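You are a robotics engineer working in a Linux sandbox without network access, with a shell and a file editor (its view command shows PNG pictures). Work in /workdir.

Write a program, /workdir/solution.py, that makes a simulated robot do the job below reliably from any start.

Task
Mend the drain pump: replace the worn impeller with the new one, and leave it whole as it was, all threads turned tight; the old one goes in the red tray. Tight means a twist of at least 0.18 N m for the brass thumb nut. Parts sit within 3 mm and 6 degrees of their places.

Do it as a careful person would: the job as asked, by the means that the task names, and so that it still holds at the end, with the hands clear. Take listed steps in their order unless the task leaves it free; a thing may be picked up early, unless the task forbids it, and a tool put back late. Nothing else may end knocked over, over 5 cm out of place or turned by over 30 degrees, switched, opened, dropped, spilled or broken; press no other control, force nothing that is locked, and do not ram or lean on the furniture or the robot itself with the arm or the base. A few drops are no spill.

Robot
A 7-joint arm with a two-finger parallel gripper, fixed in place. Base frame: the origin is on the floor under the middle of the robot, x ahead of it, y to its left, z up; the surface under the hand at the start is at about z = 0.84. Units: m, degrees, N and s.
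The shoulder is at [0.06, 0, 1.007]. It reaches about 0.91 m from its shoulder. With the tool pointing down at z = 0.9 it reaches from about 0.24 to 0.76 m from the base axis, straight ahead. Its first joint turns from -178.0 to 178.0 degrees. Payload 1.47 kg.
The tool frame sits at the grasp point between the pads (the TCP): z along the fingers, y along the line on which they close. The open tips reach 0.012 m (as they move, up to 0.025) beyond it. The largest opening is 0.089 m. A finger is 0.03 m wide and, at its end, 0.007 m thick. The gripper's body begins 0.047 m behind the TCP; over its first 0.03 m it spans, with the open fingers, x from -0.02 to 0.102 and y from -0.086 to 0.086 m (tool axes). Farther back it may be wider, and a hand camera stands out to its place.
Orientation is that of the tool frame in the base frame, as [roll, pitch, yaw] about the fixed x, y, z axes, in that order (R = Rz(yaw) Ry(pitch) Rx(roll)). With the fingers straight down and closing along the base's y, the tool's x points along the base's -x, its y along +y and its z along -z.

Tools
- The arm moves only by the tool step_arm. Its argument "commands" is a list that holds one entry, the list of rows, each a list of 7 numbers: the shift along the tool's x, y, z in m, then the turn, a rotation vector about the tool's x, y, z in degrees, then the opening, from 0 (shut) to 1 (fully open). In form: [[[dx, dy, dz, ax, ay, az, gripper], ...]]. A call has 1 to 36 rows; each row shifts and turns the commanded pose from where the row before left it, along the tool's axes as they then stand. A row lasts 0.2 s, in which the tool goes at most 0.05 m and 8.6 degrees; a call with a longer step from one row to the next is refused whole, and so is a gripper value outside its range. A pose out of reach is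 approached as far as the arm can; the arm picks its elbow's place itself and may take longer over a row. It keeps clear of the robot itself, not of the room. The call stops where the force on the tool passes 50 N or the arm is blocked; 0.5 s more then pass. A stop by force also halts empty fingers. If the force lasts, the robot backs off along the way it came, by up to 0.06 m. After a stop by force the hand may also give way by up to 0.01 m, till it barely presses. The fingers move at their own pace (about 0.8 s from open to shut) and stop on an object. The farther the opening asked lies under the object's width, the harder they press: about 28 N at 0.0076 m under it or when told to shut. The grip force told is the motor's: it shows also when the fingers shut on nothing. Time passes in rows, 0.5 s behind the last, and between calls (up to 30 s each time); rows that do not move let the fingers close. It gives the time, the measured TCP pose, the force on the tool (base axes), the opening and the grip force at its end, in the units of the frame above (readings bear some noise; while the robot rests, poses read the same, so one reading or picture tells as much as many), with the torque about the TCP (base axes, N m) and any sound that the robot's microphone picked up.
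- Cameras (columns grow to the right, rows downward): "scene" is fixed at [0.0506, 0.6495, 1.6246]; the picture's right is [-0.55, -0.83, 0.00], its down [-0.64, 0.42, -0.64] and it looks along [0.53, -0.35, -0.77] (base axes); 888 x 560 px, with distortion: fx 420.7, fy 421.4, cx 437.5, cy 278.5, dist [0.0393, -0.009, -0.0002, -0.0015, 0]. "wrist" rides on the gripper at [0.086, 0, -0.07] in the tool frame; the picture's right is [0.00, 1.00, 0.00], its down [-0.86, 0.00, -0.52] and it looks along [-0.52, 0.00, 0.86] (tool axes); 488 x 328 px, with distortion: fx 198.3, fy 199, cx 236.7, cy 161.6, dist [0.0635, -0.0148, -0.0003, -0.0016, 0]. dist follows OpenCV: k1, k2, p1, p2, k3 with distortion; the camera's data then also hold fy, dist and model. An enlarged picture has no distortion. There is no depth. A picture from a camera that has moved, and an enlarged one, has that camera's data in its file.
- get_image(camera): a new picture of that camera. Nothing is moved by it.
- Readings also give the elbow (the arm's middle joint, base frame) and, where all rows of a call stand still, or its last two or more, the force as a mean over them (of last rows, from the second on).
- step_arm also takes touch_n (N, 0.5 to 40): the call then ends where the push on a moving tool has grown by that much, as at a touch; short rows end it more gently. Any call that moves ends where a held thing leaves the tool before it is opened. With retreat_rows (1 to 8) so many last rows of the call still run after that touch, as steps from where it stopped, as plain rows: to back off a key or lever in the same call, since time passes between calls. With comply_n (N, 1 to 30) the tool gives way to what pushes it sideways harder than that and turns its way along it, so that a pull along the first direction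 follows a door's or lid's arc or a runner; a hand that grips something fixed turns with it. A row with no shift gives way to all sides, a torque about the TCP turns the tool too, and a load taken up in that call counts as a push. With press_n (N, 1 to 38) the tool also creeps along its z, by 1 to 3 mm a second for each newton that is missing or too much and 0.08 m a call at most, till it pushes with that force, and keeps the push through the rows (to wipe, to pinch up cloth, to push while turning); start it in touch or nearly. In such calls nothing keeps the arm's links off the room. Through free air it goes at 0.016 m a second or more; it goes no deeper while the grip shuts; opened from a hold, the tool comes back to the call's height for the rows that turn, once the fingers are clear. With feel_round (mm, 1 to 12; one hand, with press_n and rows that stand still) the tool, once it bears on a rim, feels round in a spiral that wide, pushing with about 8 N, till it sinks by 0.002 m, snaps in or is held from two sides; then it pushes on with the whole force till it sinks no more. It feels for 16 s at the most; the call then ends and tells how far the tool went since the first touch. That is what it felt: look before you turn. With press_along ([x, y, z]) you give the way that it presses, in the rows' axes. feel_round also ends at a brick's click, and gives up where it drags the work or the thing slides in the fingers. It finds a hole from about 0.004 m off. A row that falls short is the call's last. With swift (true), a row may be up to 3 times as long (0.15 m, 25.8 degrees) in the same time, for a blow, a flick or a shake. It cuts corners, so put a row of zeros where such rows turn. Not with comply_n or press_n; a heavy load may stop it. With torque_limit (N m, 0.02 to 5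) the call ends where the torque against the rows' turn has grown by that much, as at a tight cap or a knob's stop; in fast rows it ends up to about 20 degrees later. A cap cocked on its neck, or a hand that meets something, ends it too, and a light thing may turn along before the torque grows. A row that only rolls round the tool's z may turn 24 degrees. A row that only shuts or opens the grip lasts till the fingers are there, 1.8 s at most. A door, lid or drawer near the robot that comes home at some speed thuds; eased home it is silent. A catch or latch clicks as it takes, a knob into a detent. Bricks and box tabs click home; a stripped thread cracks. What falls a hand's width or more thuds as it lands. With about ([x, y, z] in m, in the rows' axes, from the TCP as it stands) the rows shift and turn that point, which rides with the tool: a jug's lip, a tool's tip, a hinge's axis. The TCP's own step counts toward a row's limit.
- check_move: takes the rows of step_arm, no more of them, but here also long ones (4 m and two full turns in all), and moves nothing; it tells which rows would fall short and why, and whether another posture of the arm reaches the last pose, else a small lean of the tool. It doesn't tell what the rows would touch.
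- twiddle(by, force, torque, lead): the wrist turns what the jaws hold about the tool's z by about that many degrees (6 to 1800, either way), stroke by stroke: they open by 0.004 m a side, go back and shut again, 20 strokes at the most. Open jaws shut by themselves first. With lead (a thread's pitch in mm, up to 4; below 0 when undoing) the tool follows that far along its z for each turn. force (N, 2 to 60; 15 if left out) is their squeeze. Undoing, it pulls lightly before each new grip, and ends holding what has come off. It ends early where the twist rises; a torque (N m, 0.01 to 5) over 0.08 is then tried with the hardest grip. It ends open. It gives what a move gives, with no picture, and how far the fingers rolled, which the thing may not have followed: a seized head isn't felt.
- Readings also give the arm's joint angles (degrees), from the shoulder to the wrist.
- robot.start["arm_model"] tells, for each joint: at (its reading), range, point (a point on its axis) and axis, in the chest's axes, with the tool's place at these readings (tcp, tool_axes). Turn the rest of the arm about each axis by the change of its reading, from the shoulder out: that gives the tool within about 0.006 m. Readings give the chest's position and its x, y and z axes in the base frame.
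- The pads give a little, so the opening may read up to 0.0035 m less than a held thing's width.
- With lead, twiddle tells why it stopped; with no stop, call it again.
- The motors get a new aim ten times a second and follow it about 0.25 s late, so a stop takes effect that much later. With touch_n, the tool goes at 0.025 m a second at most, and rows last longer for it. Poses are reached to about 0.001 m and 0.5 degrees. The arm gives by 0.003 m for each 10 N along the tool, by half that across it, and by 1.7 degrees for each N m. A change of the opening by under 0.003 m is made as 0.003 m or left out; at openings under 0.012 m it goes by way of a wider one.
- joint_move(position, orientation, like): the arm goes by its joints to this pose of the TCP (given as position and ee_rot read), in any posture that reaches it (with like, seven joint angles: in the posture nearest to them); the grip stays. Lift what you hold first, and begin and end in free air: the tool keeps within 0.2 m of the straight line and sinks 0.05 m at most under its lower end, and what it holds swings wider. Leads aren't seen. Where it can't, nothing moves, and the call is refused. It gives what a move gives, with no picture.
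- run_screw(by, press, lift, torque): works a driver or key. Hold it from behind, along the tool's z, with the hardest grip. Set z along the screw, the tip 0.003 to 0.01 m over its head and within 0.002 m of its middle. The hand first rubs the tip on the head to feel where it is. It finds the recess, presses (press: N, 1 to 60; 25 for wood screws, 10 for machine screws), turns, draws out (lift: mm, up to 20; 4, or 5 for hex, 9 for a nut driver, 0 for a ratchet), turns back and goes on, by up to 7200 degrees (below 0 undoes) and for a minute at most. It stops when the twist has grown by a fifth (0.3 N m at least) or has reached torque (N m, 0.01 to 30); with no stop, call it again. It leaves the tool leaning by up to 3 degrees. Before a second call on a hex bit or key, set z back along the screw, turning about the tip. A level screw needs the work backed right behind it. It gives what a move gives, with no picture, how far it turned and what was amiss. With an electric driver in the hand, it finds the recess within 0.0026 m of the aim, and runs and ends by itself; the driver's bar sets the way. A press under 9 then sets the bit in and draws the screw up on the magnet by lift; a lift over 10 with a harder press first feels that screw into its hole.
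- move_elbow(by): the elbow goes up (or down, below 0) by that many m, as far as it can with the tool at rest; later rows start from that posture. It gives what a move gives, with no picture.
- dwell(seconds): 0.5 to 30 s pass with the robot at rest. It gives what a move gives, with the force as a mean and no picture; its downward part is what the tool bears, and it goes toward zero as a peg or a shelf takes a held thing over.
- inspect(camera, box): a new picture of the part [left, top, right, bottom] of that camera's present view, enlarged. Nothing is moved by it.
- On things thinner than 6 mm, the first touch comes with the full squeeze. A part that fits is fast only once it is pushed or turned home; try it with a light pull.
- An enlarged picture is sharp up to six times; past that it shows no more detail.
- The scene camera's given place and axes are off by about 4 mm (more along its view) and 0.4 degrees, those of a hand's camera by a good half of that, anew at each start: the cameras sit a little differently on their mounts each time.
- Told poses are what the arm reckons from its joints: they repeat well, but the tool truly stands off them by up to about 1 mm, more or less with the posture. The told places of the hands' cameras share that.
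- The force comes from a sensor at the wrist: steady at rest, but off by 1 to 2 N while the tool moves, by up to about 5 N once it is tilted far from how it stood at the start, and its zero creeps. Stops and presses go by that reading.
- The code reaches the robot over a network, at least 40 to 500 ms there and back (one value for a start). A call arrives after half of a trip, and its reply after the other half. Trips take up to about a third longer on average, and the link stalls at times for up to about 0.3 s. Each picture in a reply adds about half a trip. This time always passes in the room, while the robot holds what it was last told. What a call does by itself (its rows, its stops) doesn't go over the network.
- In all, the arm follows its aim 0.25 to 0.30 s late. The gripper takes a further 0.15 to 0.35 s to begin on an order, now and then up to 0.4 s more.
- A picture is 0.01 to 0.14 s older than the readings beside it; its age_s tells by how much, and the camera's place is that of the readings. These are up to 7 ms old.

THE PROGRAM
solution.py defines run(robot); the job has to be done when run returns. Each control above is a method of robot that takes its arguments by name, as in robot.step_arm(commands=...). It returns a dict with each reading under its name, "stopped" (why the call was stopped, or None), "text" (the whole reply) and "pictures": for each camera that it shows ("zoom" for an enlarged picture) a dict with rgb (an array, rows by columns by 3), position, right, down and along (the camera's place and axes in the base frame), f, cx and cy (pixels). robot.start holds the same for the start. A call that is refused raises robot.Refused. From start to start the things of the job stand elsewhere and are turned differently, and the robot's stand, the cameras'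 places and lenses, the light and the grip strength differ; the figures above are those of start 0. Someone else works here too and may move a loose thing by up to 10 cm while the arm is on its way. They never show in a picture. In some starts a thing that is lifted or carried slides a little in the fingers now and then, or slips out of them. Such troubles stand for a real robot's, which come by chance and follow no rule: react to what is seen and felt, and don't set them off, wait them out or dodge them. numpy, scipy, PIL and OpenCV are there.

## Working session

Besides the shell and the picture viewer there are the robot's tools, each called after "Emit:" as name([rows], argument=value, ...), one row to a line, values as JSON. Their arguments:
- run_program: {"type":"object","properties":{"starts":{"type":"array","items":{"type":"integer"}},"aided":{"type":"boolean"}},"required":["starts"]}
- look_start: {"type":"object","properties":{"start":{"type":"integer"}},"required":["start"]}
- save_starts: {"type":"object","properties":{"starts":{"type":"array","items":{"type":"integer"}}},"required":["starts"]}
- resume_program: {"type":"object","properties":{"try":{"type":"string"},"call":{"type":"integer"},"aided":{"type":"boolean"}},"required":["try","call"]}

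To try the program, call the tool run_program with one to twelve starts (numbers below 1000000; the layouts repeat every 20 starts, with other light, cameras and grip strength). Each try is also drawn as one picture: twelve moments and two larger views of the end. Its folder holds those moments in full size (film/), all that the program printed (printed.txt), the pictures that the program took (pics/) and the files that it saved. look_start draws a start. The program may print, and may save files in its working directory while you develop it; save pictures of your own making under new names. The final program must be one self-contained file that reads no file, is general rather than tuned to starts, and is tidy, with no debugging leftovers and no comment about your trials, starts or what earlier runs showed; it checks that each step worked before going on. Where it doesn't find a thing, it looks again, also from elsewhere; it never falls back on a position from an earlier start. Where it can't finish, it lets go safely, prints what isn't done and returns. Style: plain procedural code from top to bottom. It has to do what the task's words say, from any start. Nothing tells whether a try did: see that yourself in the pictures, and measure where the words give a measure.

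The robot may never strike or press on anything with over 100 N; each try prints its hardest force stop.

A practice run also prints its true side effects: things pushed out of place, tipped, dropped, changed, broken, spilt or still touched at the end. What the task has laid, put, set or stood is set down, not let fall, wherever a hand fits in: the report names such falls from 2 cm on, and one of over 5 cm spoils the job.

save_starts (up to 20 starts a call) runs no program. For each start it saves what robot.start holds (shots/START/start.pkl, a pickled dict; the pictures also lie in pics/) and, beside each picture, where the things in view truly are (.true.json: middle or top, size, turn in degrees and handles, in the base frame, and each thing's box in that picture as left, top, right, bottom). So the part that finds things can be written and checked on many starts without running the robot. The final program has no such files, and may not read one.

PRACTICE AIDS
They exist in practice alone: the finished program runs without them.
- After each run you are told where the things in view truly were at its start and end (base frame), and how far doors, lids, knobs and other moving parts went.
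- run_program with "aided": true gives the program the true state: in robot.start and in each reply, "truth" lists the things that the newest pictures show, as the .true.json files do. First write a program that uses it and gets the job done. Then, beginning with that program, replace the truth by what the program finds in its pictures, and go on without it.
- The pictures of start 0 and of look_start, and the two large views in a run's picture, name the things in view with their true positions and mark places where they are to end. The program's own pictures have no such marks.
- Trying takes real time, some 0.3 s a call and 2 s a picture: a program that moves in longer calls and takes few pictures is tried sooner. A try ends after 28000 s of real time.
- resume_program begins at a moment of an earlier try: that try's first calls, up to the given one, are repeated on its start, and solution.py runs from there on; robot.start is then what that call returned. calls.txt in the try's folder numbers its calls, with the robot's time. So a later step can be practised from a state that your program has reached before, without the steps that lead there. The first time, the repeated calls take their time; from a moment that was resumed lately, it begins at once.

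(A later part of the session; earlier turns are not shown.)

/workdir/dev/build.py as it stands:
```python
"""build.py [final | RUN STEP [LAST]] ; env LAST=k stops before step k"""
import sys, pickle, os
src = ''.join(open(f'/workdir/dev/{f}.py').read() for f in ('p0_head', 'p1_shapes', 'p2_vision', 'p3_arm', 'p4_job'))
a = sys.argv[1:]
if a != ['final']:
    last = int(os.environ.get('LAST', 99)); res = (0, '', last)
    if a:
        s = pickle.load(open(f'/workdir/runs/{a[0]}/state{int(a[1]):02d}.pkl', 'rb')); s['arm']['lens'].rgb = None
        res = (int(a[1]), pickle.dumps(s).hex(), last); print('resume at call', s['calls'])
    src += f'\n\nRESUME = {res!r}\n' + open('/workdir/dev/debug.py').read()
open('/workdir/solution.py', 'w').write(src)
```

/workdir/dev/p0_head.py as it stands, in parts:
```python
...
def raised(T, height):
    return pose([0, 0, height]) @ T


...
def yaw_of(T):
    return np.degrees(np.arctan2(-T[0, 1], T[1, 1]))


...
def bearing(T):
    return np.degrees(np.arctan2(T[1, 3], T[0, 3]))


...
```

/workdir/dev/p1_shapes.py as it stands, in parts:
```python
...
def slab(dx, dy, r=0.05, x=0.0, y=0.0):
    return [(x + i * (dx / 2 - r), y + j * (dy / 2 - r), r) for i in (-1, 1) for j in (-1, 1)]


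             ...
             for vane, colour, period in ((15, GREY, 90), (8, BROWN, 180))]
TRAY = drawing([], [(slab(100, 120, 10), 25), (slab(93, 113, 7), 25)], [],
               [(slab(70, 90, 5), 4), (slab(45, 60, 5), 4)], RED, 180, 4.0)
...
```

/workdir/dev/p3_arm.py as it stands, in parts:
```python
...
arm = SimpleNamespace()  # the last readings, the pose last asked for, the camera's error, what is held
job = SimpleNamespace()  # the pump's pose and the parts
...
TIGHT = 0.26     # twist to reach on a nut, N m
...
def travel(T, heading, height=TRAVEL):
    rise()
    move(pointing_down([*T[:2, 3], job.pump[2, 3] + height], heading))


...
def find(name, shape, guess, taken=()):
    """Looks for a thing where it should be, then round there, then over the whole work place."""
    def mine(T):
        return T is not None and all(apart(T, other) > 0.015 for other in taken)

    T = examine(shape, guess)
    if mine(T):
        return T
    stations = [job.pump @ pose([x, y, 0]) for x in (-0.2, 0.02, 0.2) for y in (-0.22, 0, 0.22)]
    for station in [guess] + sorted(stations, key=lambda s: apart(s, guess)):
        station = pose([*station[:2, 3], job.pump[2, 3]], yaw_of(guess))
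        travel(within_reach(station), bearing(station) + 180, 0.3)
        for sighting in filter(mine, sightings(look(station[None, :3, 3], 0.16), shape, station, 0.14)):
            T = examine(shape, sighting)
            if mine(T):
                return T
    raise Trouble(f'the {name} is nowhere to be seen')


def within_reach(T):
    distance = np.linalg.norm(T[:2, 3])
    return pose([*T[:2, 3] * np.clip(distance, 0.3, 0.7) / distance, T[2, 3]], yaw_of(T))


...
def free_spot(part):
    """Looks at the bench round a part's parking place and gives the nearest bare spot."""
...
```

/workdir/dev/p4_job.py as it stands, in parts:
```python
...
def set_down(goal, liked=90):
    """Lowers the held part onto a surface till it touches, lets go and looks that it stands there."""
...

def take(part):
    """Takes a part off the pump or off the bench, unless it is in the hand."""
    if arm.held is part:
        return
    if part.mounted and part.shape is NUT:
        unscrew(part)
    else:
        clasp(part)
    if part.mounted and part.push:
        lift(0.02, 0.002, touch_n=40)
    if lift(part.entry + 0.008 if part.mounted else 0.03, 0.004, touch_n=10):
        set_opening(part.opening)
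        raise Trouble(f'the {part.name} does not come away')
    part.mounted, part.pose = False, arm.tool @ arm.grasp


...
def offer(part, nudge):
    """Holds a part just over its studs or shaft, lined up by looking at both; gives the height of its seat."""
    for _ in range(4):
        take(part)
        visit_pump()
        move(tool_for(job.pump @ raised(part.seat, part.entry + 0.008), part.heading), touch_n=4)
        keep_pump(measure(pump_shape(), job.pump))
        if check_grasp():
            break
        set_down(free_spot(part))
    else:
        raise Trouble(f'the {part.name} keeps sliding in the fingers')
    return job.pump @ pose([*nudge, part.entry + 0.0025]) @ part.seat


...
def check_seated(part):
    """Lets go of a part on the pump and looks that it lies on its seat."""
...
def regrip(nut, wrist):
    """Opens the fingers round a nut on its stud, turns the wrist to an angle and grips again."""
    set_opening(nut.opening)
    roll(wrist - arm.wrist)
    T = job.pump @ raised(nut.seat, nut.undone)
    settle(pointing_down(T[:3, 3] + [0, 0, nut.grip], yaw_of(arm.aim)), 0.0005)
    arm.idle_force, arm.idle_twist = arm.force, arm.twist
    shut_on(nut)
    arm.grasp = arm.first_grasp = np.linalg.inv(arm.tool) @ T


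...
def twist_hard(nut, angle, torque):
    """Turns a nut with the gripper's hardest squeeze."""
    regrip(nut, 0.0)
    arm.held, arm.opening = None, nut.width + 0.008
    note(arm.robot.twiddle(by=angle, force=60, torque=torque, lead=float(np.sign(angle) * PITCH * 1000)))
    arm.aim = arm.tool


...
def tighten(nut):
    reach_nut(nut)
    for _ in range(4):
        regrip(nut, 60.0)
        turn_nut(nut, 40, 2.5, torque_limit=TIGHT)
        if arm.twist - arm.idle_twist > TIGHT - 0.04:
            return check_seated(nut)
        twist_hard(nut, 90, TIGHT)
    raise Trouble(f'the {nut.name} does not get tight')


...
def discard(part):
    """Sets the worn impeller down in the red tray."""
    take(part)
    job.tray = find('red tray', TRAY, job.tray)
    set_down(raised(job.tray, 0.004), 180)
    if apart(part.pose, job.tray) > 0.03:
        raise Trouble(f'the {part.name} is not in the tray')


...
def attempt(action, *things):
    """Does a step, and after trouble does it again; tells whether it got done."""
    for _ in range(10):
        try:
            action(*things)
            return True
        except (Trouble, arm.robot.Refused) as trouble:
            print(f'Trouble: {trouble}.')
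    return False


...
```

View /workdir/runs/014_start13/film.png

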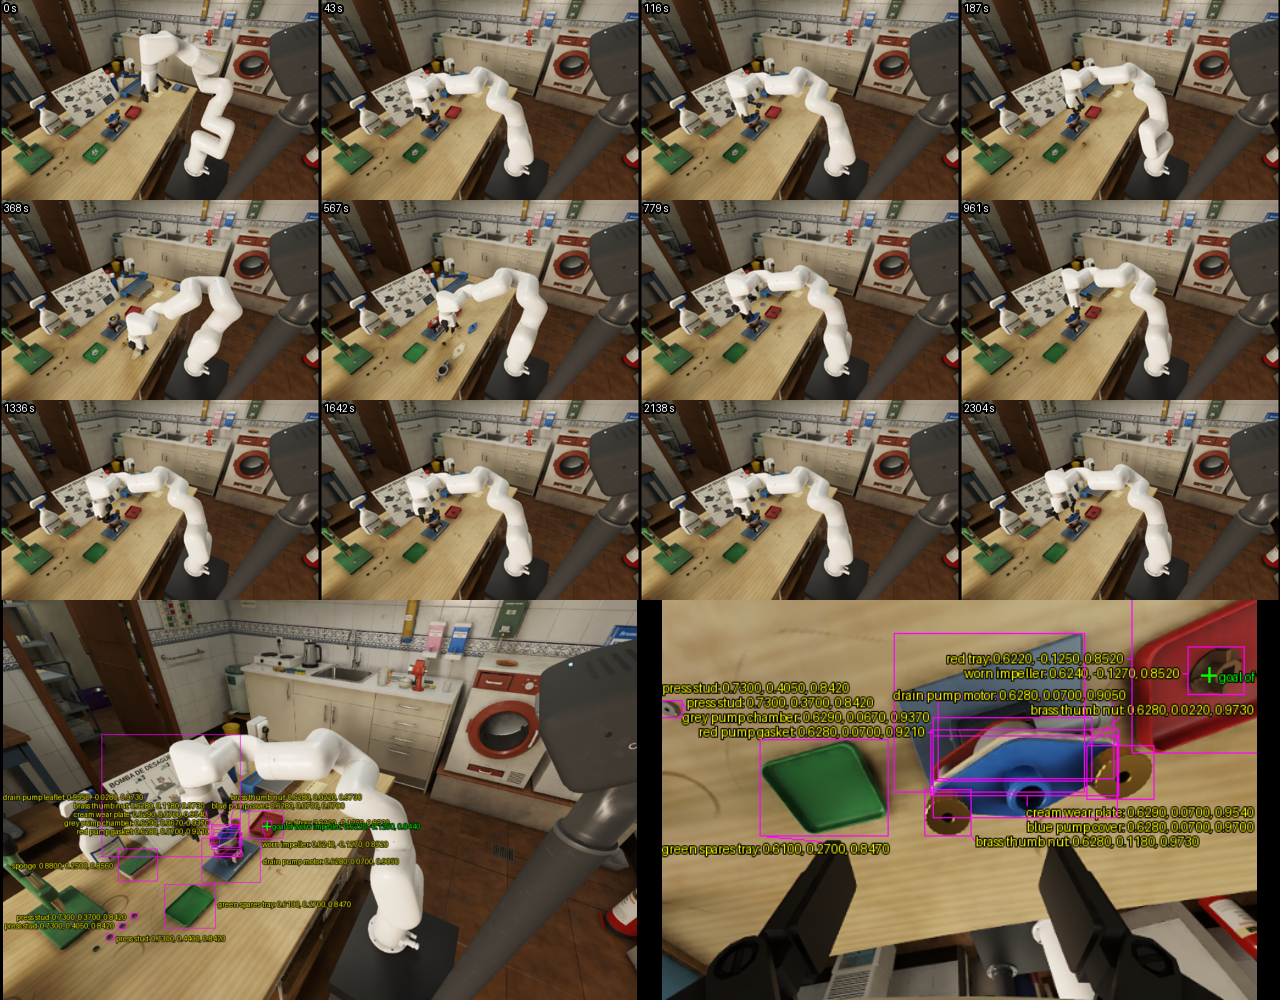

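```bash
cd /workdir/dev; python - <<'E'
def sub(f, a, b):
    s=open(f).read(); assert s.count(a)==1, (f,a,s.count(a)); open(f,'w').write(s.replace(a,b))
sub('p1_shapes.py', "[(slab(100, 120, 10), 25), (slab(93, 113, 7), 25)]", "[(slab(100, 120, 13), 25), (slab(95, 115, 10.5), 25)]")
sub('p3_arm.py', "travel(within_reach(station), bearing(station) + 180, 0.3)", "travel(within_reach(station, 0.6), bearing(station) + 180, 0.28)")
sub('p3_arm.py', "def within_reach(T):", "def within_reach(T, farthest=0.7):")
sub('p3_arm.py', "np.clip(distance, 0.3, 0.7)", "np.clip(distance, 0.3, farthest)")
sub('p4_job.py', """    take(part)
    set_down(free_spot(part))


def offer""", """    spot = free_spot(part)
    take(part)
    set_down(spot)


def offer""")
sub('p4_job.py', "yaw_of(arm.aim)), 0.0005)", "yaw_of(arm.aim)), 0.0008)")
sub('p4_job.py', """        if arm.twist - arm.idle_twist > TIGHT - 0.04:
            return check_seated(nut)
        twist_hard(nut, 90, TIGHT)""", """        if arm.idle_twist - arm.twist > TIGHT - 0.04:
            return check_seated(nut)
        twist_hard(nut, 90, TIGHT)""")
sub('p4_job.py', """    take(part)
    job.tray = find('red tray', TRAY, job.tray)
    set_down(raised(job.tray, 0.004), 180)""", """    job.tray = find('red tray', TRAY, job.tray)
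    take(part)
    job.tray = find('red tray', TRAY, job.tray)
    set_down(raised(job.tray, 0.004), 180)""")
sub('p4_job.py', "for _ in range(10):", "for _ in range(4):")
E
python build.py
```

```text
(no output)
```

Emit:
run_program(starts=[1,2,3,4,5,6,7,8,9,10,11,12], aided=true)

```text
start 1: the program ran to its end; ended at 1859 s after 1073 calls; force stops 1, the hardest at 50 N; side effects: none; picture: runs/015_start1/film.png
truly, at the start (base frame, m): new impeller middle [0.51, 0.37, 0.852], turned -70.0 degrees; red pump gasket middle [0.53, 0.17, 0.921], turned -90.0 degrees; grey pump chamber middle [0.53, 0.168, 0.937], turned -90.0 degrees; cream wear plate middle [0.53, 0.17, 0.954], turned -90.0 degrees; blue pump cover middle [0.53, 0.17, 0.97], turned -90.0 degrees; brass thumb nut middle [0.53, 0.218, 0.973], turned -90.0 degrees; brass thumb nut middle [0.53, 0.122, 0.973], turned -90.0 degrees; pump scrap top [0.526, -0.025, 0.844], turned -99.0 degrees; drain pump motor middle [0.53, 0.17, 0.905], turned -90.0 degrees
truly, at the end (base frame, m): red pump gasket middle [0.53, 0.171, 0.921], turned -90.0 degrees; grey pump chamber middle [0.531, 0.169, 0.937], turned -90.0 degrees; cream wear plate middle [0.531, 0.171, 0.954], turned -90.0 degrees; blue pump cover middle [0.531, 0.171, 0.97], turned -90.0 degrees; yellow shaft cap middle [0.531, 0.17, 0.945], turned -120.0 degrees; brass thumb nut middle [0.53, 0.219, 0.973], turned 40.0 degrees; brass thumb nut middle [0.531, 0.123, 0.973], turned -7.0 degrees; worn impeller middle [0.526, -0.024, 0.852], turned 81.0 degrees; pump scrap top [0.526, -0.025, 0.844], turned -99.0 degrees; drain pump motor middle [0.531, 0.171, 0.905], turned -90.0 degrees; red tray middle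 [0.526, -0.025, 0.852], turned -99.0 degrees; green spares tray middle [0.51, 0.37, 0.847], turned -90.0 degrees; drain pump leaflet middle [0.855, 0.072, 0.973], turned -90.0 degrees; spray bottle trigger middle [0.9, 0.334, 1.065], turned to -0.0 degrees (shut 0.0, open 20.0); stud press lever middle [0.706, 0.56, 1.162], turned to -0.0 degrees (shut 0.0, open 38.0); sponge middle [0.78, 0.35, 0.856]
truly, parts that move: spray bottle trigger turns from 0 (shut) to 20 (open) degrees: -0 at the start, -0 to -0 on the way, -0 at the end; stud press lever turns from 0 (shut) to 38 (open) degrees: -0 at the start, -0 to -0 on the way, -0 at the end; bag sealer arm turns from 0 (shut) to 24 (open) degrees: -0 at the start, -0 to -0 on the way, -0 at the end; stud press ram slides from 0 (shut) to 46 (open) mm: -0 at the start, -0 to -0 on the way, -0 at the end
Trouble: the cover is not where it was.
Trouble: the left nut does not get tight.
Trouble: the left nut does not get tight.
Trouble: the right nut does not get tight.
Trouble: the right nut does not get tight.
Trouble: the right nut does not get tight.
The pump is mended.

start 2: the program ran to its end; ended at 1404 s after 816 calls; force stops 0; side effects: none; picture: runs/015_start2/film.png
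truly, at the start (base frame, m): new impeller middle [0.56, 0.32, 0.852], turned -70.0 degrees; red pump gasket middle [0.58, 0.12, 0.921], turned -90.0 degrees; grey pump chamber middle [0.58, 0.118, 0.937], turned -90.0 degrees; cream wear plate middle [0.58, 0.12, 0.954], turned -90.0 degrees; blue pump cover middle [0.58, 0.12, 0.97], turned -90.0 degrees; brass thumb nut middle [0.58, 0.168, 0.973], turned -90.0 degrees; brass thumb nut middle [0.58, 0.072, 0.973], turned -90.0 degrees; pump scrap top [0.538, -0.091, 0.844], turned -90.0 degrees; drain pump motor middle [0.58, 0.12, 0.905], turned -90.0 degrees; red tray middle [0.538, -0.091, 0.852], turned -90.0 degrees; green spares tray middle [0.56, 0.32, 0.847], turned -90.0 degrees
truly, at the end (base frame, m): red pump gasket middle [0.579, 0.12, 0.921], turned -91.0 degrees; grey pump chamber middle [0.579, 0.117, 0.937], turned -91.0 degrees; cream wear plate middle [0.579, 0.12, 0.954], turned -90.0 degrees; blue pump cover middle [0.579, 0.119, 0.97], turned -90.0 degrees; yellow shaft cap middle [0.579, 0.119, 0.944], turned -120.0 degrees; brass thumb nut middle [0.579, 0.167, 0.973], turned 36.0 degrees; brass thumb nut middle [0.578, 0.071, 0.973], turned 33.0 degrees; worn impeller middle [0.537, -0.092, 0.852], turned -90.0 degrees; pump scrap top [0.538, -0.091, 0.844], turned -90.0 degrees; drain pump motor middle [0.579, 0.119, 0.905], turned -91.0 degrees; green spares tray middle [0.56, 0.32, 0.847], turned -90.0 degrees; red tray middle [0.538, -0.091, 0.852], turned -90.0 degrees; drain pump leaflet middle [0.932, 0.02, 0.973], turned -90.0 degrees; sponge middle [0.83, 0.3, 0.856]; press stud middle [0.68, 0.42, 0.842], turned 90.0 degrees
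truly, parts that move: bag sealer arm turns from 0 (shut) to 24 (open) degrees: -0 at the start, -0 to -0 on the way, -0 at the end; stud press ram slides from 0 (shut) to 46 (open) mm: -0 at the start, -0 to -0 on the way, -0 at the end
Trouble: the wear plate is not where it was.
Trouble: the cover missed the studs.
Trouble: the left nut does not get tight.
The pump is mended.

start 3: the program ran to its end; ended at 1397 s after 825 calls; force stops 0; side effects: none; picture: runs/015_start3/film.png
truly, at the start (base frame, m): new impeller middle [0.56, 0.12, 0.852], turned -70.0 degrees; red pump gasket middle [0.58, -0.08, 0.921], turned -90.0 degrees; grey pump chamber middle [0.58, -0.082, 0.937], turned -90.0 degrees; cream wear plate middle [0.58, -0.08, 0.954], turned -90.0 degrees; blue pump cover middle [0.58, -0.08, 0.97], turned -90.0 degrees; brass thumb nut middle [0.58, -0.032, 0.973], turned -90.0 degrees; brass thumb nut middle [0.58, -0.128, 0.973], turned -90.0 degrees; pump scrap top [0.514, -0.285, 0.844], turned -71.0 degrees; drain pump motor middle [0.58, -0.08, 0.905], turned -90.0 degrees
truly, at the end (base frame, m): red pump gasket middle [0.581, -0.079, 0.921], turned -90.0 degrees; grey pump chamber middle [0.581, -0.082, 0.937], turned -90.0 degrees; cream wear plate middle [0.581, -0.079, 0.954], turned -90.0 degrees; blue pump cover middle [0.581, -0.079, 0.97], turned -90.0 degrees; yellow shaft cap middle [0.581, -0.08, 0.944], turned -120.0 degrees; brass thumb nut middle [0.581, -0.032, 0.973], turned 41.0 degrees; brass thumb nut middle [0.58, -0.128, 0.973], turned 23.0 degrees; worn impeller middle [0.515, -0.286, 0.852], turned -71.0 degrees; pump scrap top [0.514, -0.285, 0.844], turned -71.0 degrees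; drain pump motor middle [0.581, -0.08, 0.905], turned -90.0 degrees; green spares tray middle [0.56, 0.12, 0.847], turned -90.0 degrees; red tray middle [0.514, -0.285, 0.852], turned -71.0 degrees; drain pump leaflet middle [0.905, -0.178, 0.973], turned -90.0 degrees; spray bottle trigger middle [0.95, 0.084, 1.065], turned to -0.0 degrees (shut 0.0, open 20.0); sponge middle [0.83, 0.1, 0.856]; press stud middle [0.68, 0.22, 0.842], turned 90.0 degrees
truly, parts that move: spray bottle trigger turns from 0 (shut) to 20 (open) degrees: -0 at the start, -0 to -0 on the way, -0 at the end; stud press lever turns from 0 (shut) to 38 (open) degrees: -0 at the start, -0 to -0 on the way, -0 at the end; bag sealer arm turns from 0 (shut) to 24 (open) degrees: -0 at the start, -0 to -0 on the way, -0 at the end; stud press ram slides from 0 (shut) to 46 (open) mm: -0 at the start, -0 to -0 on the way, -0 at the end
Trouble: the chamber is not where it was.
Trouble: the left nut does not get tight.
The pump is mended.

start 4: the program ran to its end; ended at 235 s after 151 calls; force stops 0; side effects: none; picture: runs/015_start4/film.png
truly, at the start (base frame, m): new impeller middle [0.56, 0.37, 0.852], turned -70.0 degrees; red pump gasket middle [0.58, 0.17, 0.921], turned -90.0 degrees; grey pump chamber middle [0.58, 0.168, 0.937], turned -90.0 degrees; cream wear plate middle [0.58, 0.17, 0.954], turned -90.0 degrees; blue pump cover middle [0.58, 0.17, 0.97], turned -90.0 degrees; brass thumb nut middle [0.58, 0.218, 0.973], turned -90.0 degrees; brass thumb nut middle [0.58, 0.122, 0.973], turned -90.0 degrees; pump scrap top [0.57, -0.019, 0.844], turned -74.0 degrees; red tray middle [0.57, -0.019, 0.852], turned -74.0 degrees
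truly, at the end (base frame, m): new impeller middle [0.56, 0.37, 0.852], turned -70.0 degrees; red pump gasket middle [0.58, 0.17, 0.921], turned -90.0 degrees; grey pump chamber middle [0.58, 0.168, 0.937], turned -90.0 degrees; cream wear plate middle [0.58, 0.17, 0.954], turned -90.0 degrees; blue pump cover middle [0.58, 0.17, 0.97], turned -90.0 degrees; brass thumb nut middle [0.58, 0.218, 0.979], turned -40.0 degrees; brass thumb nut middle [0.58, 0.122, 0.973], turned -90.0 degrees; pump scrap top [0.57, -0.019, 0.844], turned -74.0 degrees; red tray middle [0.57, -0.019, 0.852], turned -74.0 degrees; drain pump motor middle [0.58, 0.17, 0.905], turned -90.0 degrees; bag sealer arm middle [0.78, -0.307, 0.999], turned to -0.0 degrees (shut 0.0, open 24.0); drain pump leaflet middle [0.905, 0.072, 0.973], turned -90.0 degrees; lid middle [0.923, -0.199, 1.019], turned 81.0 degrees; hand wash bottle middle [0.923, -0.199, 0.934], turned 81.0 degrees; bag sealer middle [0.715, -0.335, 0.89], turned -90.0 degrees; laundry card middle [0.53, -0.36, 0.84], turned -90.0 degrees
truly, parts that move: spray bottle trigger turns from 0 (shut) to 20 (open) degrees: -0 at the start, -0 to -0 on the way, -0 at the end; stud press lever turns from 0 (shut) to 38 (open) degrees: -0 at the start, -0 to -0 on the way, -0 at the end; stud press ram slides from 0 (shut) to 46 (open) mm: -0 at the start, -0 to -0 on the way, -0 at the end; bag sealer arm turns from 0 (shut) to 24 (open) degrees: -0 at the start, -0 to -0 on the way, -0 at the end; bag sealer time dial turns from 0 (shut) to 120 (open) degrees: 0 at the start, 0 to 0 on the way, 0 at the end
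Trouble: the left nut slipped out of the fingers.
Trouble: the left nut is nowhere to be seen.
Trouble: the left nut is nowhere to be seen.
Trouble: the left nut is nowhere to be seen.
Not done: take off the left nut; take off the right nut; take off the cover; take off the wear plate; take off the chamber; take off the cap; put the worn impeller in the red tray; fit the new impeller; push on the cap; put back the chamber; put back the wear plate; put back the cover; screw on the left nut; screw on the right nut; tighten the left nut; tighten the right nut; check the pump.

start 5: the program ran to its end; ended at 840 s after 620 calls; force stops 0; side effects: none; picture: runs/015_start5/film.png
truly, at the start (base frame, m): new impeller middle [0.622, -0.17, 0.852], turned -115.0 degrees; red pump gasket middle [0.495, -0.325, 0.921], turned -135.0 degrees; grey pump chamber middle [0.493, -0.327, 0.937], turned -135.0 degrees; cream wear plate middle [0.495, -0.325, 0.954], turned -135.0 degrees; blue pump cover middle [0.495, -0.325, 0.97], turned -135.0 degrees; brass thumb nut middle [0.529, -0.291, 0.973], turned -135.0 degrees; brass thumb nut middle [0.461, -0.359, 0.973], turned -135.0 degrees; pump scrap top [0.352, -0.442, 0.844], turned -135.0 degrees; green spares tray middle [0.622, -0.17, 0.847], turned -135.0 degrees; drain pump motor middle [0.495, -0.325, 0.905], turned -135.0 degrees
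truly, at the end (base frame, m): new impeller middle [0.494, -0.325, 0.929], turned -135.0 degrees; red pump gasket middle [0.494, -0.325, 0.921], turned -135.0 degrees; grey pump chamber middle [0.491, -0.326, 0.937], turned -135.0 degrees; cream wear plate middle [0.494, -0.324, 0.954], turned -135.0 degrees; blue pump cover middle [0.209, -0.374, 0.853], turned -135.0 degrees; yellow shaft cap middle [0.494, -0.325, 0.944], turned -165.0 degrees; brass thumb nut middle [0.447, -0.176, 0.85], turned 13.0 degrees; brass thumb nut middle [0.331, -0.291, 0.85], turned 24.0 degrees; worn impeller middle [0.352, -0.442, 0.852], turned -135.0 degrees; pump scrap top [0.352, -0.442, 0.844], turned -135.0 degrees; red tray middle [0.352, -0.442, 0.852], turned -135.0 degrees; drain pump motor middle [0.494, -0.325, 0.905], turned -135.0 degrees; laundry card middle [0.085, -0.665, 0.84], turned -135.0 degrees; bag sealer arm middle [0.299, -0.804, 0.999], turned to -0.0 degrees (shut 0.0, open 24.0)
truly, parts that move: bag sealer arm turns from 0 (shut) to 24 (open) degrees: -0 at the start, -0 to -0 on the way, -0 at the end; stud press ram slides from 0 (shut) to 46 (open) mm: -0 at the start, -0 to -0 on the way, -0 at the end
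Trouble: the chamber missed the studs.
Trouble: the cover slipped out of the fingers.
Trouble: the cover missed the studs.
Trouble: the cover missed the studs.
Trouble: the cover missed the studs.
Trouble: the cover slipped out of the fingers.
Not done: put back the cover; screw on the left nut; screw on the right nut; tighten the left nut; tighten the right nut; check the pump.

start 6: the program ran to its end; ended at 1507 s after 957 calls; force stops 0; side effects: none; picture: runs/015_start6/film.png
truly, at the start (base frame, m): new impeller middle [0.51, 0.47, 0.852], turned -70.0 degrees; red pump gasket middle [0.53, 0.27, 0.921], turned -90.0 degrees; grey pump chamber middle [0.53, 0.268, 0.937], turned -90.0 degrees; cream wear plate middle [0.53, 0.27, 0.954], turned -90.0 degrees; blue pump cover middle [0.53, 0.27, 0.97], turned -90.0 degrees; brass thumb nut middle [0.53, 0.318, 0.973], turned -90.0 degrees; brass thumb nut middle [0.53, 0.222, 0.973], turned -90.0 degrees; pump scrap top [0.533, 0.082, 0.844], turned -90.0 degrees; drain pump motor middle [0.53, 0.27, 0.905], turned -90.0 degrees; green spares tray middle [0.51, 0.47, 0.847], turned -90.0 degrees; red tray middle [0.533, 0.082, 0.852], turned -90.0 degrees
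truly, at the end (base frame, m): red pump gasket middle [0.53, 0.268, 0.921], turned -90.0 degrees; grey pump chamber middle [0.529, 0.266, 0.937], turned -90.0 degrees; cream wear plate middle [0.529, 0.269, 0.954], turned -90.0 degrees; blue pump cover middle [0.529, 0.269, 0.97], turned -90.0 degrees; brass thumb nut middle [0.529, 0.316, 0.973], turned 56.0 degrees; brass thumb nut middle [0.529, 0.22, 0.973], turned 75.0 degrees; worn impeller middle [0.533, 0.08, 0.852], turned 90.0 degrees; pump scrap top [0.533, 0.082, 0.844], turned -90.0 degrees; drain pump motor middle [0.529, 0.268, 0.905], turned -90.0 degrees; green spares tray middle [0.51, 0.47, 0.847], turned -90.0 degrees; red tray middle [0.533, 0.082, 0.852], turned -90.0 degrees; press stud middle [0.63, 0.57, 0.842], turned 90.0 degrees; sponge middle [0.78, 0.45, 0.856]; press stud middle [0.63, 0.605, 0.842], turned 90.0 degrees; drain pump leaflet middle [0.855, 0.172, 0.973], turned -90.0 degrees; press stud middle [0.63, 0.64, 0.842], turned 90.0 degrees
truly, parts that move: spray bottle trigger turns from 0 (shut) to 20 (open) degrees: -0 at the start, -0 to -0 on the way, -0 at the end; stud press lever turns from 0 (shut) to 38 (open) degrees: -0 at the start, -0 to -0 on the way, -0 at the end; bag sealer arm turns from 0 (shut) to 24 (open) degrees: -0 at the start, -0 to -0 on the way, -0 at the end; stud press ram slides from 0 (shut) to 46 (open) mm: -0 at the start, -0 to -0 on the way, -0 at the end
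Trouble: the chamber slipped out of the fingers.
Trouble: the chamber missed the studs.
Trouble: the chamber missed the studs.
Trouble: the left nut slipped out of the fingers.
Trouble: the right nut slipped out of the fingers.
Trouble: the left nut does not get tight.
Trouble: the left nut does not get tight.
Trouble: the left nut does not get tight.
Trouble: the left nut does not get tight.
Not done: tighten the left nut; tighten the right nut; check the pump.

start 7: the program ran to its end; ended at 1105 s after 725 calls; force stops 0; side effects: none; picture: runs/015_start7/film.png
truly, at the start (base frame, m): new impeller middle [0.56, 0.42, 0.852], turned -70.0 degrees; red pump gasket middle [0.58, 0.22, 0.921], turned -90.0 degrees; grey pump chamber middle [0.58, 0.218, 0.937], turned -90.0 degrees; cream wear plate middle [0.58, 0.22, 0.954], turned -90.0 degrees; blue pump cover middle [0.58, 0.22, 0.97], turned -90.0 degrees; brass thumb nut middle [0.58, 0.268, 0.973], turned -90.0 degrees; brass thumb nut middle [0.58, 0.172, 0.973], turned -90.0 degrees; pump scrap top [0.551, 0.007, 0.844], turned -104.0 degrees; drain pump motor middle [0.58, 0.22, 0.905], turned -90.0 degrees
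truly, at the end (base frame, m): red pump gasket middle [0.577, 0.219, 0.921], turned -90.0 degrees; grey pump chamber middle [0.577, 0.216, 0.937], turned -90.0 degrees; cream wear plate middle [0.577, 0.219, 0.954], turned -90.0 degrees; blue pump cover middle [0.577, 0.219, 0.97], turned -89.0 degrees; yellow shaft cap middle [0.577, 0.219, 0.944], turned -118.0 degrees; brass thumb nut middle [0.577, 0.267, 0.973], turned 40.0 degrees; brass thumb nut middle [0.578, 0.171, 0.973], turned 20.0 degrees; worn impeller middle [0.551, 0.004, 0.852], turned 76.0 degrees; pump scrap top [0.551, 0.007, 0.844], turned -104.0 degrees; drain pump motor middle [0.577, 0.219, 0.905], turned -90.0 degrees; green spares tray middle [0.56, 0.42, 0.847], turned -90.0 degrees; red tray middle [0.551, 0.007, 0.852], turned -104.0 degrees; drain pump leaflet middle [0.912, 0.125, 0.973], turned -91.0 degrees; spray bottle trigger middle [0.95, 0.384, 1.065], turned to -0.0 degrees (shut 0.0, open 20.0); stud press lever middle [0.756, 0.61, 1.162], turned to -0.0 degrees (shut 0.0, open 38.0); sponge middle [0.83, 0.4, 0.856]
truly, parts that move: spray bottle trigger turns from 0 (shut) to 20 (open) degrees: -0 at the start, -0 to -0 on the way, -0 at the end; stud press lever turns from 0 (shut) to 38 (open) degrees: -0 at the start, -0 to -0 on the way, -0 at the end; bag sealer arm turns from 0 (shut) to 24 (open) degrees: -0 at the start, -0 to -0 on the way, -0 at the end; stud press ram slides from 0 (shut) to 46 (open) mm: -0 at the start, -0 to -0 on the way, -0 at the end
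Trouble: a place is out of reach.
Trouble: the chamber missed the studs.
The pump is mended.

start 8: the program ran to its end; ended at 1509 s after 843 calls; force stops 0; side effects: none; picture: runs/015_start8/film.png
truly, at the start (base frame, m): new impeller middle [0.51, 0.47, 0.852], turned -70.0 degrees; red pump gasket middle [0.53, 0.27, 0.921], turned -90.0 degrees; grey pump chamber middle [0.53, 0.267, 0.937], turned -90.0 degrees; cream wear plate middle [0.53, 0.27, 0.954], turned -90.0 degrees; blue pump cover middle [0.53, 0.27, 0.97], turned -90.0 degrees; brass thumb nut middle [0.53, 0.318, 0.973], turned -90.0 degrees; brass thumb nut middle [0.53, 0.222, 0.973], turned -90.0 degrees; pump scrap top [0.457, 0.067, 0.844], turned -78.0 degrees; drain pump motor middle [0.53, 0.27, 0.905], turned -90.0 degrees; red tray middle [0.457, 0.067, 0.852], turned -78.0 degrees; green spares tray middle [0.51, 0.47, 0.847], turned -90.0 degrees
truly, at the end (base frame, m): red pump gasket middle [0.529, 0.269, 0.921], turned -90.0 degrees; grey pump chamber middle [0.529, 0.267, 0.937], turned -90.0 degrees; cream wear plate middle [0.529, 0.27, 0.954], turned -90.0 degrees; blue pump cover middle [0.529, 0.27, 0.97], turned -90.0 degrees; yellow shaft cap middle [0.529, 0.269, 0.944], turned -118.0 degrees; brass thumb nut middle [0.529, 0.317, 0.973], turned 31.0 degrees; brass thumb nut middle [0.529, 0.221, 0.973], turned 42.0 degrees; worn impeller middle [0.458, 0.066, 0.852], turned -78.0 degrees; pump scrap top [0.457, 0.067, 0.844], turned -78.0 degrees; drain pump motor middle [0.529, 0.269, 0.905], turned -90.0 degrees; green spares tray middle [0.51, 0.47, 0.847], turned -90.0 degrees; red tray middle [0.457, 0.067, 0.852],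 turned -78.0 degrees; drain pump leaflet middle [0.855, 0.172, 0.973], turned -90.0 degrees; spray bottle trigger middle [0.9, 0.433, 1.065], turned to -0.0 degrees (shut 0.0, open 20.0); stud press lever middle [0.706, 0.66, 1.162], turned to -0.0 degrees (shut 0.0, open 38.0); sponge middle [0.78, 0.45, 0.856]
truly, parts that move: spray bottle trigger turns from 0 (shut) to 20 (open) degrees: -0 at the start, -0 to -0 on the way, -0 at the end; stud press lever turns from 0 (shut) to 38 (open) degrees: -0 at the start, -0 to -0 on the way, -0 at the end; bag sealer arm turns from 0 (shut) to 24 (open) degrees: -0 at the start, -0 to -0 on the way, -0 at the end; stud press ram slides from 0 (shut) to 46 (open) mm: -0 at the start, -0 to -0 on the way, -0 at the end
Trouble: the right nut does not get tight.
The pump is mended.

start 9: the program ran to its end; ended at 18 s after 12 calls; force stops 0; side effects: none; picture: runs/015_start9/film.png
truly, at the start (base frame, m): new impeller middle [0.61, 0.37, 0.852], turned -70.0 degrees; red pump gasket middle [0.63, 0.17, 0.921], turned -90.0 degrees; grey pump chamber middle [0.63, 0.168, 0.937], turned -90.0 degrees; cream wear plate middle [0.63, 0.17, 0.954], turned -90.0 degrees; blue pump cover middle [0.63, 0.17, 0.97], turned -90.0 degrees; brass thumb nut middle [0.63, 0.218, 0.973], turned -90.0 degrees; brass thumb nut middle [0.63, 0.122, 0.973], turned -90.0 degrees; pump scrap top [0.627, -0.027, 0.844], turned -78.0 degrees; red tray middle [0.627, -0.027, 0.852], turned -78.0 degrees; laundry card middle [0.58, -0.36, 0.84], turned -90.0 degrees
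truly, at the end (base frame, m): new impeller middle [0.61, 0.37, 0.852], turned -70.0 degrees; red pump gasket middle [0.63, 0.17, 0.921], turned -90.0 degrees; grey pump chamber middle [0.63, 0.168, 0.937], turned -90.0 degrees; cream wear plate middle [0.63, 0.17, 0.954], turned -90.0 degrees; blue pump cover middle [0.63, 0.17, 0.97], turned -90.0 degrees; brass thumb nut middle [0.63, 0.218, 0.973], turned -90.0 degrees; brass thumb nut middle [0.63, 0.122, 0.973], turned -90.0 degrees; pump scrap top [0.627, -0.027, 0.844], turned -78.0 degrees; drain pump motor middle [0.63, 0.17, 0.905], turned -90.0 degrees; red tray middle [0.627, -0.027, 0.852], turned -78.0 degrees; green spares tray middle [0.61, 0.37, 0.847], turned -90.0 degrees; drain pump leaflet middle [0.93, 0.076, 0.973], turned -89.0 degrees; spray bottle trigger middle [1.0, 0.334, 1.065], turned to -0.0 degrees (shut 0.0, open 20.0); sponge middle [0.88, 0.35, 0.856]; stud press lever middle [0.806, 0.56, 1.162], turned to -0.0 degrees (shut 0.0, open 38.0)
truly, parts that move: spray bottle trigger turns from 0 (shut) to 20 (open) degrees: -0 at the start, -0 to -0 on the way, -0 at the end; stud press lever turns from 0 (shut) to 38 (open) degrees: -0 at the start, -0 to -0 on the way, -0 at the end
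Trouble: a place is out of reach.
Trouble: a place is out of reach.
Trouble: a place is out of reach.
Trouble: a place is out of reach.
Not done: find the pump; take off the left nut; take off the right nut; take off the cover; take off the wear plate; take off the chamber; take off the cap; put the worn impeller in the red tray; fit the new impeller; push on the cap; put back the chamber; put back the wear plate; put back the cover; screw on the left nut; screw on the right nut; tighten the left nut; tighten the right nut; check the pump.

start 10: the program ran to its end; ended at 1510 s after 883 calls; force stops 1, the hardest at 50 N; side effects: none; picture: runs/015_start10/film.png
truly, at the start (base frame, m): new impeller middle [0.61, 0.32, 0.852], turned -70.0 degrees; red pump gasket middle [0.63, 0.12, 0.921], turned -90.0 degrees; grey pump chamber middle [0.63, 0.118, 0.937], turned -90.0 degrees; cream wear plate middle [0.63, 0.12, 0.954], turned -90.0 degrees; blue pump cover middle [0.63, 0.12, 0.97], turned -90.0 degrees; brass thumb nut middle [0.63, 0.168, 0.973], turned -90.0 degrees; brass thumb nut middle [0.63, 0.072, 0.973], turned -90.0 degrees; pump scrap top [0.616, -0.071, 0.844], turned -99.0 degrees
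truly, at the end (base frame, m): red pump gasket middle [0.631, 0.12, 0.921], turned -91.0 degrees; grey pump chamber middle [0.631, 0.117, 0.937], turned -91.0 degrees; cream wear plate middle [0.631, 0.119, 0.954], turned -91.0 degrees; blue pump cover middle [0.63, 0.119, 0.97], turned -91.0 degrees; brass thumb nut middle [0.631, 0.167, 0.973], turned 29.0 degrees; brass thumb nut middle [0.629, 0.071, 0.973], turned 22.0 degrees; worn impeller middle [0.616, -0.071, 0.852], turned 80.0 degrees; pump scrap top [0.616, -0.071, 0.844], turned -99.0 degrees; drain pump motor middle [0.63, 0.119, 0.905], turned -91.0 degrees; red tray middle [0.616, -0.071, 0.852], turned -99.0 degrees; green spares tray middle [0.61, 0.32, 0.847], turned -90.0 degrees; drain pump leaflet middle [0.955, 0.022, 0.973], turned -90.0 degrees; spray bottle trigger middle [1.0, 0.284, 1.065], turned to -0.0 degrees (shut 0.0, open 20.0); stud press lever middle [0.806, 0.51, 1.162], turned to -0.0 degrees (shut 0.0, open 38.0); sponge middle [0.88, 0.3, 0.856]; press stud middle [0.73, 0.42, 0.842], turned 90.0 degrees
truly, parts that move: spray bottle trigger turns from 0 (shut) to 20 (open) degrees: -0 at the start, -0 to -0 on the way, -0 at the end; stud press lever turns from 0 (shut) to 38 (open) degrees: -0 at the start, -0 to -0 on the way, -0 at the end; bag sealer arm turns from 0 (shut) to 24 (open) degrees: -0 at the start, -0 to -0 on the way, -0 at the end; stud press ram slides from 0 (shut) to 46 (open) mm: -0 at the start, -0 to -0 on the way, -0 at the end
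Trouble: the chamber missed the studs.
Trouble: the left nut does not get tight.
Trouble: the right nut does not get tight.
The pump is mended.

start 11: the program ran to its end; ended at 1698 s after 947 calls; force stops 0; side effects: none; picture: runs/015_start11/film.png
truly, at the start (base frame, m): new impeller middle [0.51, 0.37, 0.852], turned -70.0 degrees; red pump gasket middle [0.53, 0.17, 0.921], turned -90.0 degrees; grey pump chamber middle [0.53, 0.168, 0.937], turned -90.0 degrees; cream wear plate middle [0.53, 0.17, 0.954], turned -90.0 degrees; blue pump cover middle [0.53, 0.17, 0.97], turned -90.0 degrees; brass thumb nut middle [0.53, 0.218, 0.973], turned -90.0 degrees; brass thumb nut middle [0.53, 0.122, 0.973], turned -90.0 degrees; pump scrap top [0.519, -0.02, 0.844], turned -61.0 degrees; red tray middle [0.519, -0.02, 0.852], turned -61.0 degrees; drain pump motor middle [0.53, 0.17, 0.905], turned -90.0 degrees
truly, at the end (base frame, m): red pump gasket middle [0.529, 0.17, 0.921], turned -91.0 degrees; grey pump chamber middle [0.53, 0.167, 0.937], turned -91.0 degrees; cream wear plate middle [0.53, 0.169, 0.954], turned -91.0 degrees; blue pump cover middle [0.53, 0.17, 0.97], turned -91.0 degrees; brass thumb nut middle [0.53, 0.218, 0.973], turned 4.0 degrees; brass thumb nut middle [0.529, 0.122, 0.973], turned 29.0 degrees; worn impeller middle [0.52, -0.02, 0.852], turned -61.0 degrees; pump scrap top [0.519, -0.02, 0.844], turned -61.0 degrees; drain pump motor middle [0.529, 0.17, 0.905], turned -91.0 degrees; red tray middle [0.519, -0.02, 0.852], turned -61.0 degrees; green spares tray middle [0.51, 0.37, 0.847], turned -90.0 degrees; drain pump leaflet middle [0.883, 0.07, 0.973], turned -90.0 degrees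; sponge middle [0.78, 0.35, 0.856]; press stud middle [0.63, 0.47, 0.842], turned 90.0 degrees
truly, parts that move: stud press lever turns from 0 (shut) to 38 (open) degrees: -0 at the start, -0 to -0 on the way, -0 at the end; bag sealer arm turns from 0 (shut) to 24 (open) degrees: -0 at the start, -0 to -0 on the way, -0 at the end; stud press ram slides from 0 (shut) to 46 (open) mm: -0 at the start, -0 to -0 on the way, -0 at the end
Trouble: the wear plate missed the studs.
Trouble: the right nut does not get tight.
Trouble: the right nut does not get tight.
Trouble: the right nut does not get tight.
Trouble: the right nut does not get tight.
Not done: tighten the right nut; check the pump.

start 12: the program ran to its end; ended at 1637 s after 874 calls; force stops 0; side effects: none; picture: runs/015_start12/film.png
truly, at the start (base frame, m): new impeller middle [0.61, 0.32, 0.852], turned -70.0 degrees; red pump gasket middle [0.63, 0.12, 0.921], turned -90.0 degrees; grey pump chamber middle [0.63, 0.118, 0.937], turned -90.0 degrees; cream wear plate middle [0.63, 0.12, 0.954], turned -90.0 degrees; blue pump cover middle [0.63, 0.12, 0.97], turned -90.0 degrees; brass thumb nut middle [0.63, 0.168, 0.973], turned -90.0 degrees; brass thumb nut middle [0.63, 0.072, 0.973], turned -90.0 degrees; pump scrap top [0.616, -0.061, 0.844], turned -88.0 degrees; red tray middle [0.616, -0.061, 0.852], turned -88.0 degrees; drain pump motor middle [0.63, 0.12, 0.905], turned -90.0 degrees
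truly, at the end (base frame, m): red pump gasket middle [0.628, 0.119, 0.921], turned -90.0 degrees; grey pump chamber middle [0.628, 0.116, 0.937], turned -90.0 degrees; cream wear plate middle [0.629, 0.119, 0.954], turned -90.0 degrees; blue pump cover middle [0.629, 0.12, 0.97], turned -90.0 degrees; brass thumb nut middle [0.628, 0.167, 0.973], turned 50.0 degrees; brass thumb nut middle [0.628, 0.071, 0.973], turned 22.0 degrees; worn impeller middle [0.616, -0.061, 0.852], turned -88.0 degrees; pump scrap top [0.616, -0.061, 0.844], turned -88.0 degrees; drain pump motor middle [0.628, 0.119, 0.905], turned -90.0 degrees; green spares tray middle [0.61, 0.32, 0.847], turned -90.0 degrees; red tray middle [0.616, -0.061, 0.852], turned -88.0 degrees; press stud middle [0.73, 0.42, 0.842], turned 90.0 degrees; sponge middle [0.88, 0.3, 0.856]; drain pump leaflet middle [0.943, 0.025, 0.973], turned -90.0 degrees; press stud middle [0.73, 0.455, 0.842], turned 90.0 degrees; press stud middle [0.73, 0.49, 0.842], turned 90.0 degrees
truly, parts that move: spray bottle trigger turns from 0 (shut) to 20 (open) degrees: -0 at the start, -0 to -0 on the way, -0 at the end; stud press lever turns from 0 (shut) to 38 (open) degrees: -0 at the start, -0 to -0 on the way, -0 at the end; bag sealer arm turns from 0 (shut) to 24 (open) degrees: -0 at the start, -0 to -0 on the way, -0 at the end; stud press ram slides from 0 (shut) to 46 (open) mm: -0 at the start, -0 to -0 on the way, -0 at the end
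Trouble: the left nut does not get tight.
Trouble: the left nut does not get tight.
Trouble: the left nut does not get tight.
Trouble: the left nut does not get tight.
Not done: tighten the left nut; tighten the right nut; check the pump.
```

```bash
cd /workdir/runs; echo == start4; grep -n -B14 -A8 "slipped out" 015_start4/log.txt | cut -c1-280; echo == start9; cut -c1-300 015_start9/log.txt | head -20; echo == start7; grep -B4 -A3 "out of reach$" 015_start7/log.txt | cut -c1-300
```

```text
== start4
71-  63  109.6    . step 1  p [580.8, 218.0, 1001.3] q7 149.6 F [0.0, 0.0, 0.0] Tz 0.01 w 0.0365  
72-  64  110.8    . step 1  p [580.2, 218.6, 1002.4] q7 149.6 F [-2.0, 0.6, 0.2] Tz 0.01 w 0.0267  ['mean force: [-1.13, 0.19, 0.16]']
73-  65  114.3    . step 14  p [580.5, 218.4, 1003.4] q7 -158.3 F [-0.5, 0.2, 0.3] Tz 0.03 w 0.0267  
74-  66  115.5    . step 3  p [580.5, 218.4, 1003.4] q7 -158.2 F [0.1, 0.2, -4.7] Tz 0.04 w 0.0267  ['mean force: [0.42, 0.45, -3.8]']
75-  67  117.6    . step 1  p [580.5, 218.5, 1003.4] q7 -158.2 F [-0.3, -0.1, 0.3] Tz 0.01 w 0.0372  ['mean force: [-0.44, -0.23, -0.11]']
76-  68  121.0    . step 14  p [580.7, 218.4, 1005.4] q7 150.2 F [-0.2, 0.3, -0.2] Tz 0.01 w 0.0372  
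77-  69  121.8    . step 1  p [581.0, 218.5, 1001.7] q7 150.3 F [0.0, -0.2, 0.0] Tz 0.02 w 0.0372  
78-  70  123.1    . step 1  p [580.7, 218.8, 1001.8] q7 150.3 F [-1.5, 0.4, 0.1] Tz 0.01 w 0.026  ['mean force: [-0.69, 0.1, 0.14]']
79-  71  126.5    . step 14  p [581.1, 218.1, 1003.4] q7 -158.0 F [-0.3, 0.4, 0.2] Tz 0.01 w 0.026  
80-  72  127.8    . step 3  p [580.9, 218.3, 1005.1] q7 -157.8 F [-0.1, 0.3, -0.2] Tz 0.01 w 0.026  ['mean force: [-0.18, 0.23, -0.26]']
81-  73  129.0    . step 3  p [581.1, 218.2, 1006.8] q7 -157.8 F [-0.1, 0.2, -0.3] Tz 0.01 w 0.026  ['mean force: [-0.17, 0.07, -0.33]']
82-  74  130.2    . step 3  p [581.2, 218.3, 1008.8] q7 -157.8 F [-0.1, 0.1, -0.5] Tz 0.01 w 0.026  ['mean force: [-0.11, 0.11, -0.58]']
83-  75  131.9    . step 5 {'touch_n': 10} p [580.9, 218.4, 1026.1] q7 -158.0 F [-0.3, -0.1, 0.3] Tz 0.01 w 0.026  
84-  76  132.4    . step 1  p [581.1, 218.0, 1027.2] q7 -158.0 F [-0.3, 0.0, 0.1] Tz 0.01 w 0.0 STOP ['stopped in row 1: the held thing left the tool; the commanded pose is now the measured one']
85:  76  132.4 TROUBLE the left nut slipped out of the fingers
86-  77  140.1    . step 35  p [491.4, 243.7, 1030.2] q7 120.4 F [0.1, -0.1, -0.4] Tz 0.0 w 0.0  
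87-  79  141.7    . step 3  p [581.1, 218.1, 1030.5] q7 114.7 F [-0.3, -0.2, -0.1] Tz 0.01 w 0.0  
88-  80  141.7   fit nut U (580.4 195.9 838.9 | -44.5 l0.0) q0.42 p0.12 TRUE [0.58, 0.218] [0.969, 0.989] y50.0 t0 
89-  80  141.7   fit nut L (580.4 195.5 840.1 | -44.5 l0.0) q0.39 p0.12 TRUE [0.58, 0.218] [0.969, 0.989] y50.0 t0 
90-  81  145.3    . step 14  p [561.9, 211.1, 1119.8] q7 5.8 F [0.3, 0.1, -0.6] Tz 0.01 w 0.0  
91-  82  145.3   fit nut U (541.4 195.8 840.1 | -44.5 l0.0) q0.31 p1.00 TRUE [0.58, 0.218] [0.969, 0.989] y50.0 t0 
92-  82  145.3   fit nut U (534.5 205.6 840.4 | -44.5 l0.0) q0.25 p1.00 TRUE [0.58, 0.218] [0.969, 0.989] y50.0 t0 
93-  82  145.3   fit nut U (547.5 197.2 840.1 | -44.5 l0.0) q0.36 p1.00 TRUE [0.58, 0.218] [0.969, 0.989] y50.0 t0 
== start9
   0    0.0 STEP 0 survey [] cpu 0
   1    0.0   fit motor U (641.0 168.5 835.8 | 0.1 l0.1) q0.85 p0.98  
   1    0.0   fit motor U (776.6 -305.5 843.6 | -1.0 l0.0) q0.35 p0.82  
   1    0.0   fit motor U (777.7 -371.6 838.9 | 1.0 l0.0) q0.37 p0.80  
   1    0.0   fit motor U (790.9 -328.9 842.5 | 1.1 l0.0) q0.34 p0.83  
   2    0.0 REFUSED joint_move it found no way there; nothing moved
   3    8.0    . step 23  p [628.0, 148.8, 1157.2] q7 32.1 F [-0.1, 1.2, -1.3] Tz 0.01 w 0.089  ['out of reach, approached as far as the arm can: row 22 (row 22: the arm is stretched; short by 0.007 m and 3.0 degrees)']
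   3    8.0 TROUBLE a place is out of reach
   4    8.0   fit motor U (641.0 168.5 835.8 | 0.1 l0.1) q0.84 p0.98 TRUE [0.63, 0.17] [0.84, 0.969] y0.0 t0 
   4    8.0   fit motor U (776.9 -305.6 843.2 | -0.9 l0.0) q0.36 p0.83 TRUE [0.63, 0.17] [0.84, 0.969] y0.0 t0 
   4    8.0   fit motor U (790.8 -329.2 842.4 | 1.3 l0.0) q0.34 p0.84 TRUE [0.63, 0.17] [0.84, 0.969] y0.0 t0 
   4    8.0   fit motor U (776.8 -367.0 840.0 | 2.2 l0.0) q0.29 p0.80 TRUE [0.63, 0.17] [0.84, 0.969] y0.0 t0 
   5    8.0 REFUSED joint_move it found no way there; nothing moved
   6   11.3    . step 2  p [628.4, 150.4, 1157.7] q7 31.0 F [0.1, 0.0, -0.2] Tz -0.01 w 0.089  ['out of reach, approached as far as the arm can: row 1 (row 1: the arm is stretched; short by 0.01 m and 4.0 degrees)']
   6   11.3 TROUBLE a place is out of reach
   7   11.3   fit motor U (641.1 168.4 835.7 | 0.1 l0.1) q0.84 p0.98 TRUE [0.63, 0.17] [0.84, 0.969] y0.0 t0 
   7   11.3   fit motor U (776.9 -305.8 842.9 | -0.9 l0.0) q0.36 p0.82 TRUE [0.63, 0.17] [0.84, 0.969] y0.0 t0 
   7   11.3   fit motor U (791.0 -328.6 842.4 | 1.3 l0.0) q0.33 p0.83 TRUE [0.63, 0.17] [0.84, 0.969] y0.0 t0 
   7   11.3   fit motor U (777.6 -362.5 839.3 | 0.1 l0.0) q0.31 p0.80 TRUE [0.63, 0.17] [0.84, 0.969] y0.0 t0 
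   8   11.3 REFUSED joint_move it found no way there; nothing moved
== start7
 306  492.7   fit new U (559.9 420.0 846.5 | 20.1 l0.4) q0.87 p1.00 TRUE [0.56, 0.42] [0.844, 0.86] y20.0 t0 
 306  492.7   fit new L (559.8 420.3 845.6 | 20.1 l0.4) q0.87 p1.00 TRUE [0.56, 0.42] [0.844, 0.86] y20.0 t0 
 307  494.5    . step 1  p [578.3, 420.4, 1029.7] q7 126.5 F [-0.1, 0.3, -0.4] Tz 0.0 w 0.0459  ['mean force: [-0.02, 0.23, -0.35]']
 308  495.4    . step 9  p [578.3, 420.4, 1029.7] q7 126.5 F [0.0, 0.2, -0.2] Tz -0.01 w 0.0459  ['out of reach, approached as far as the arm can: row 1 (row 1: the arm is stretched; short by 0.001 m and 7.0 degrees)']
 308  495.4 TROUBLE a place is out of reach
 309  496.4    . step 1  p [559.4, 420.9, 1030.8] q7 124.2 F [-0.1, 0.7, -0.2] Tz -0.01 w 0.0459  
 310  496.4   fit new U (559.7 419.5 845.6 | 20.1 l0.4) q0.89 p1.00 TRUE [0.56, 0.42] [0.844, 0.86] y20.0 t0 
 310  496.4   fit new L (559.7 419.4 845.6 | 20.1 l0.4) q0.89 p1.00 TRUE [0.56, 0.42] [0.844, 0.86] y20.0 t0 
```

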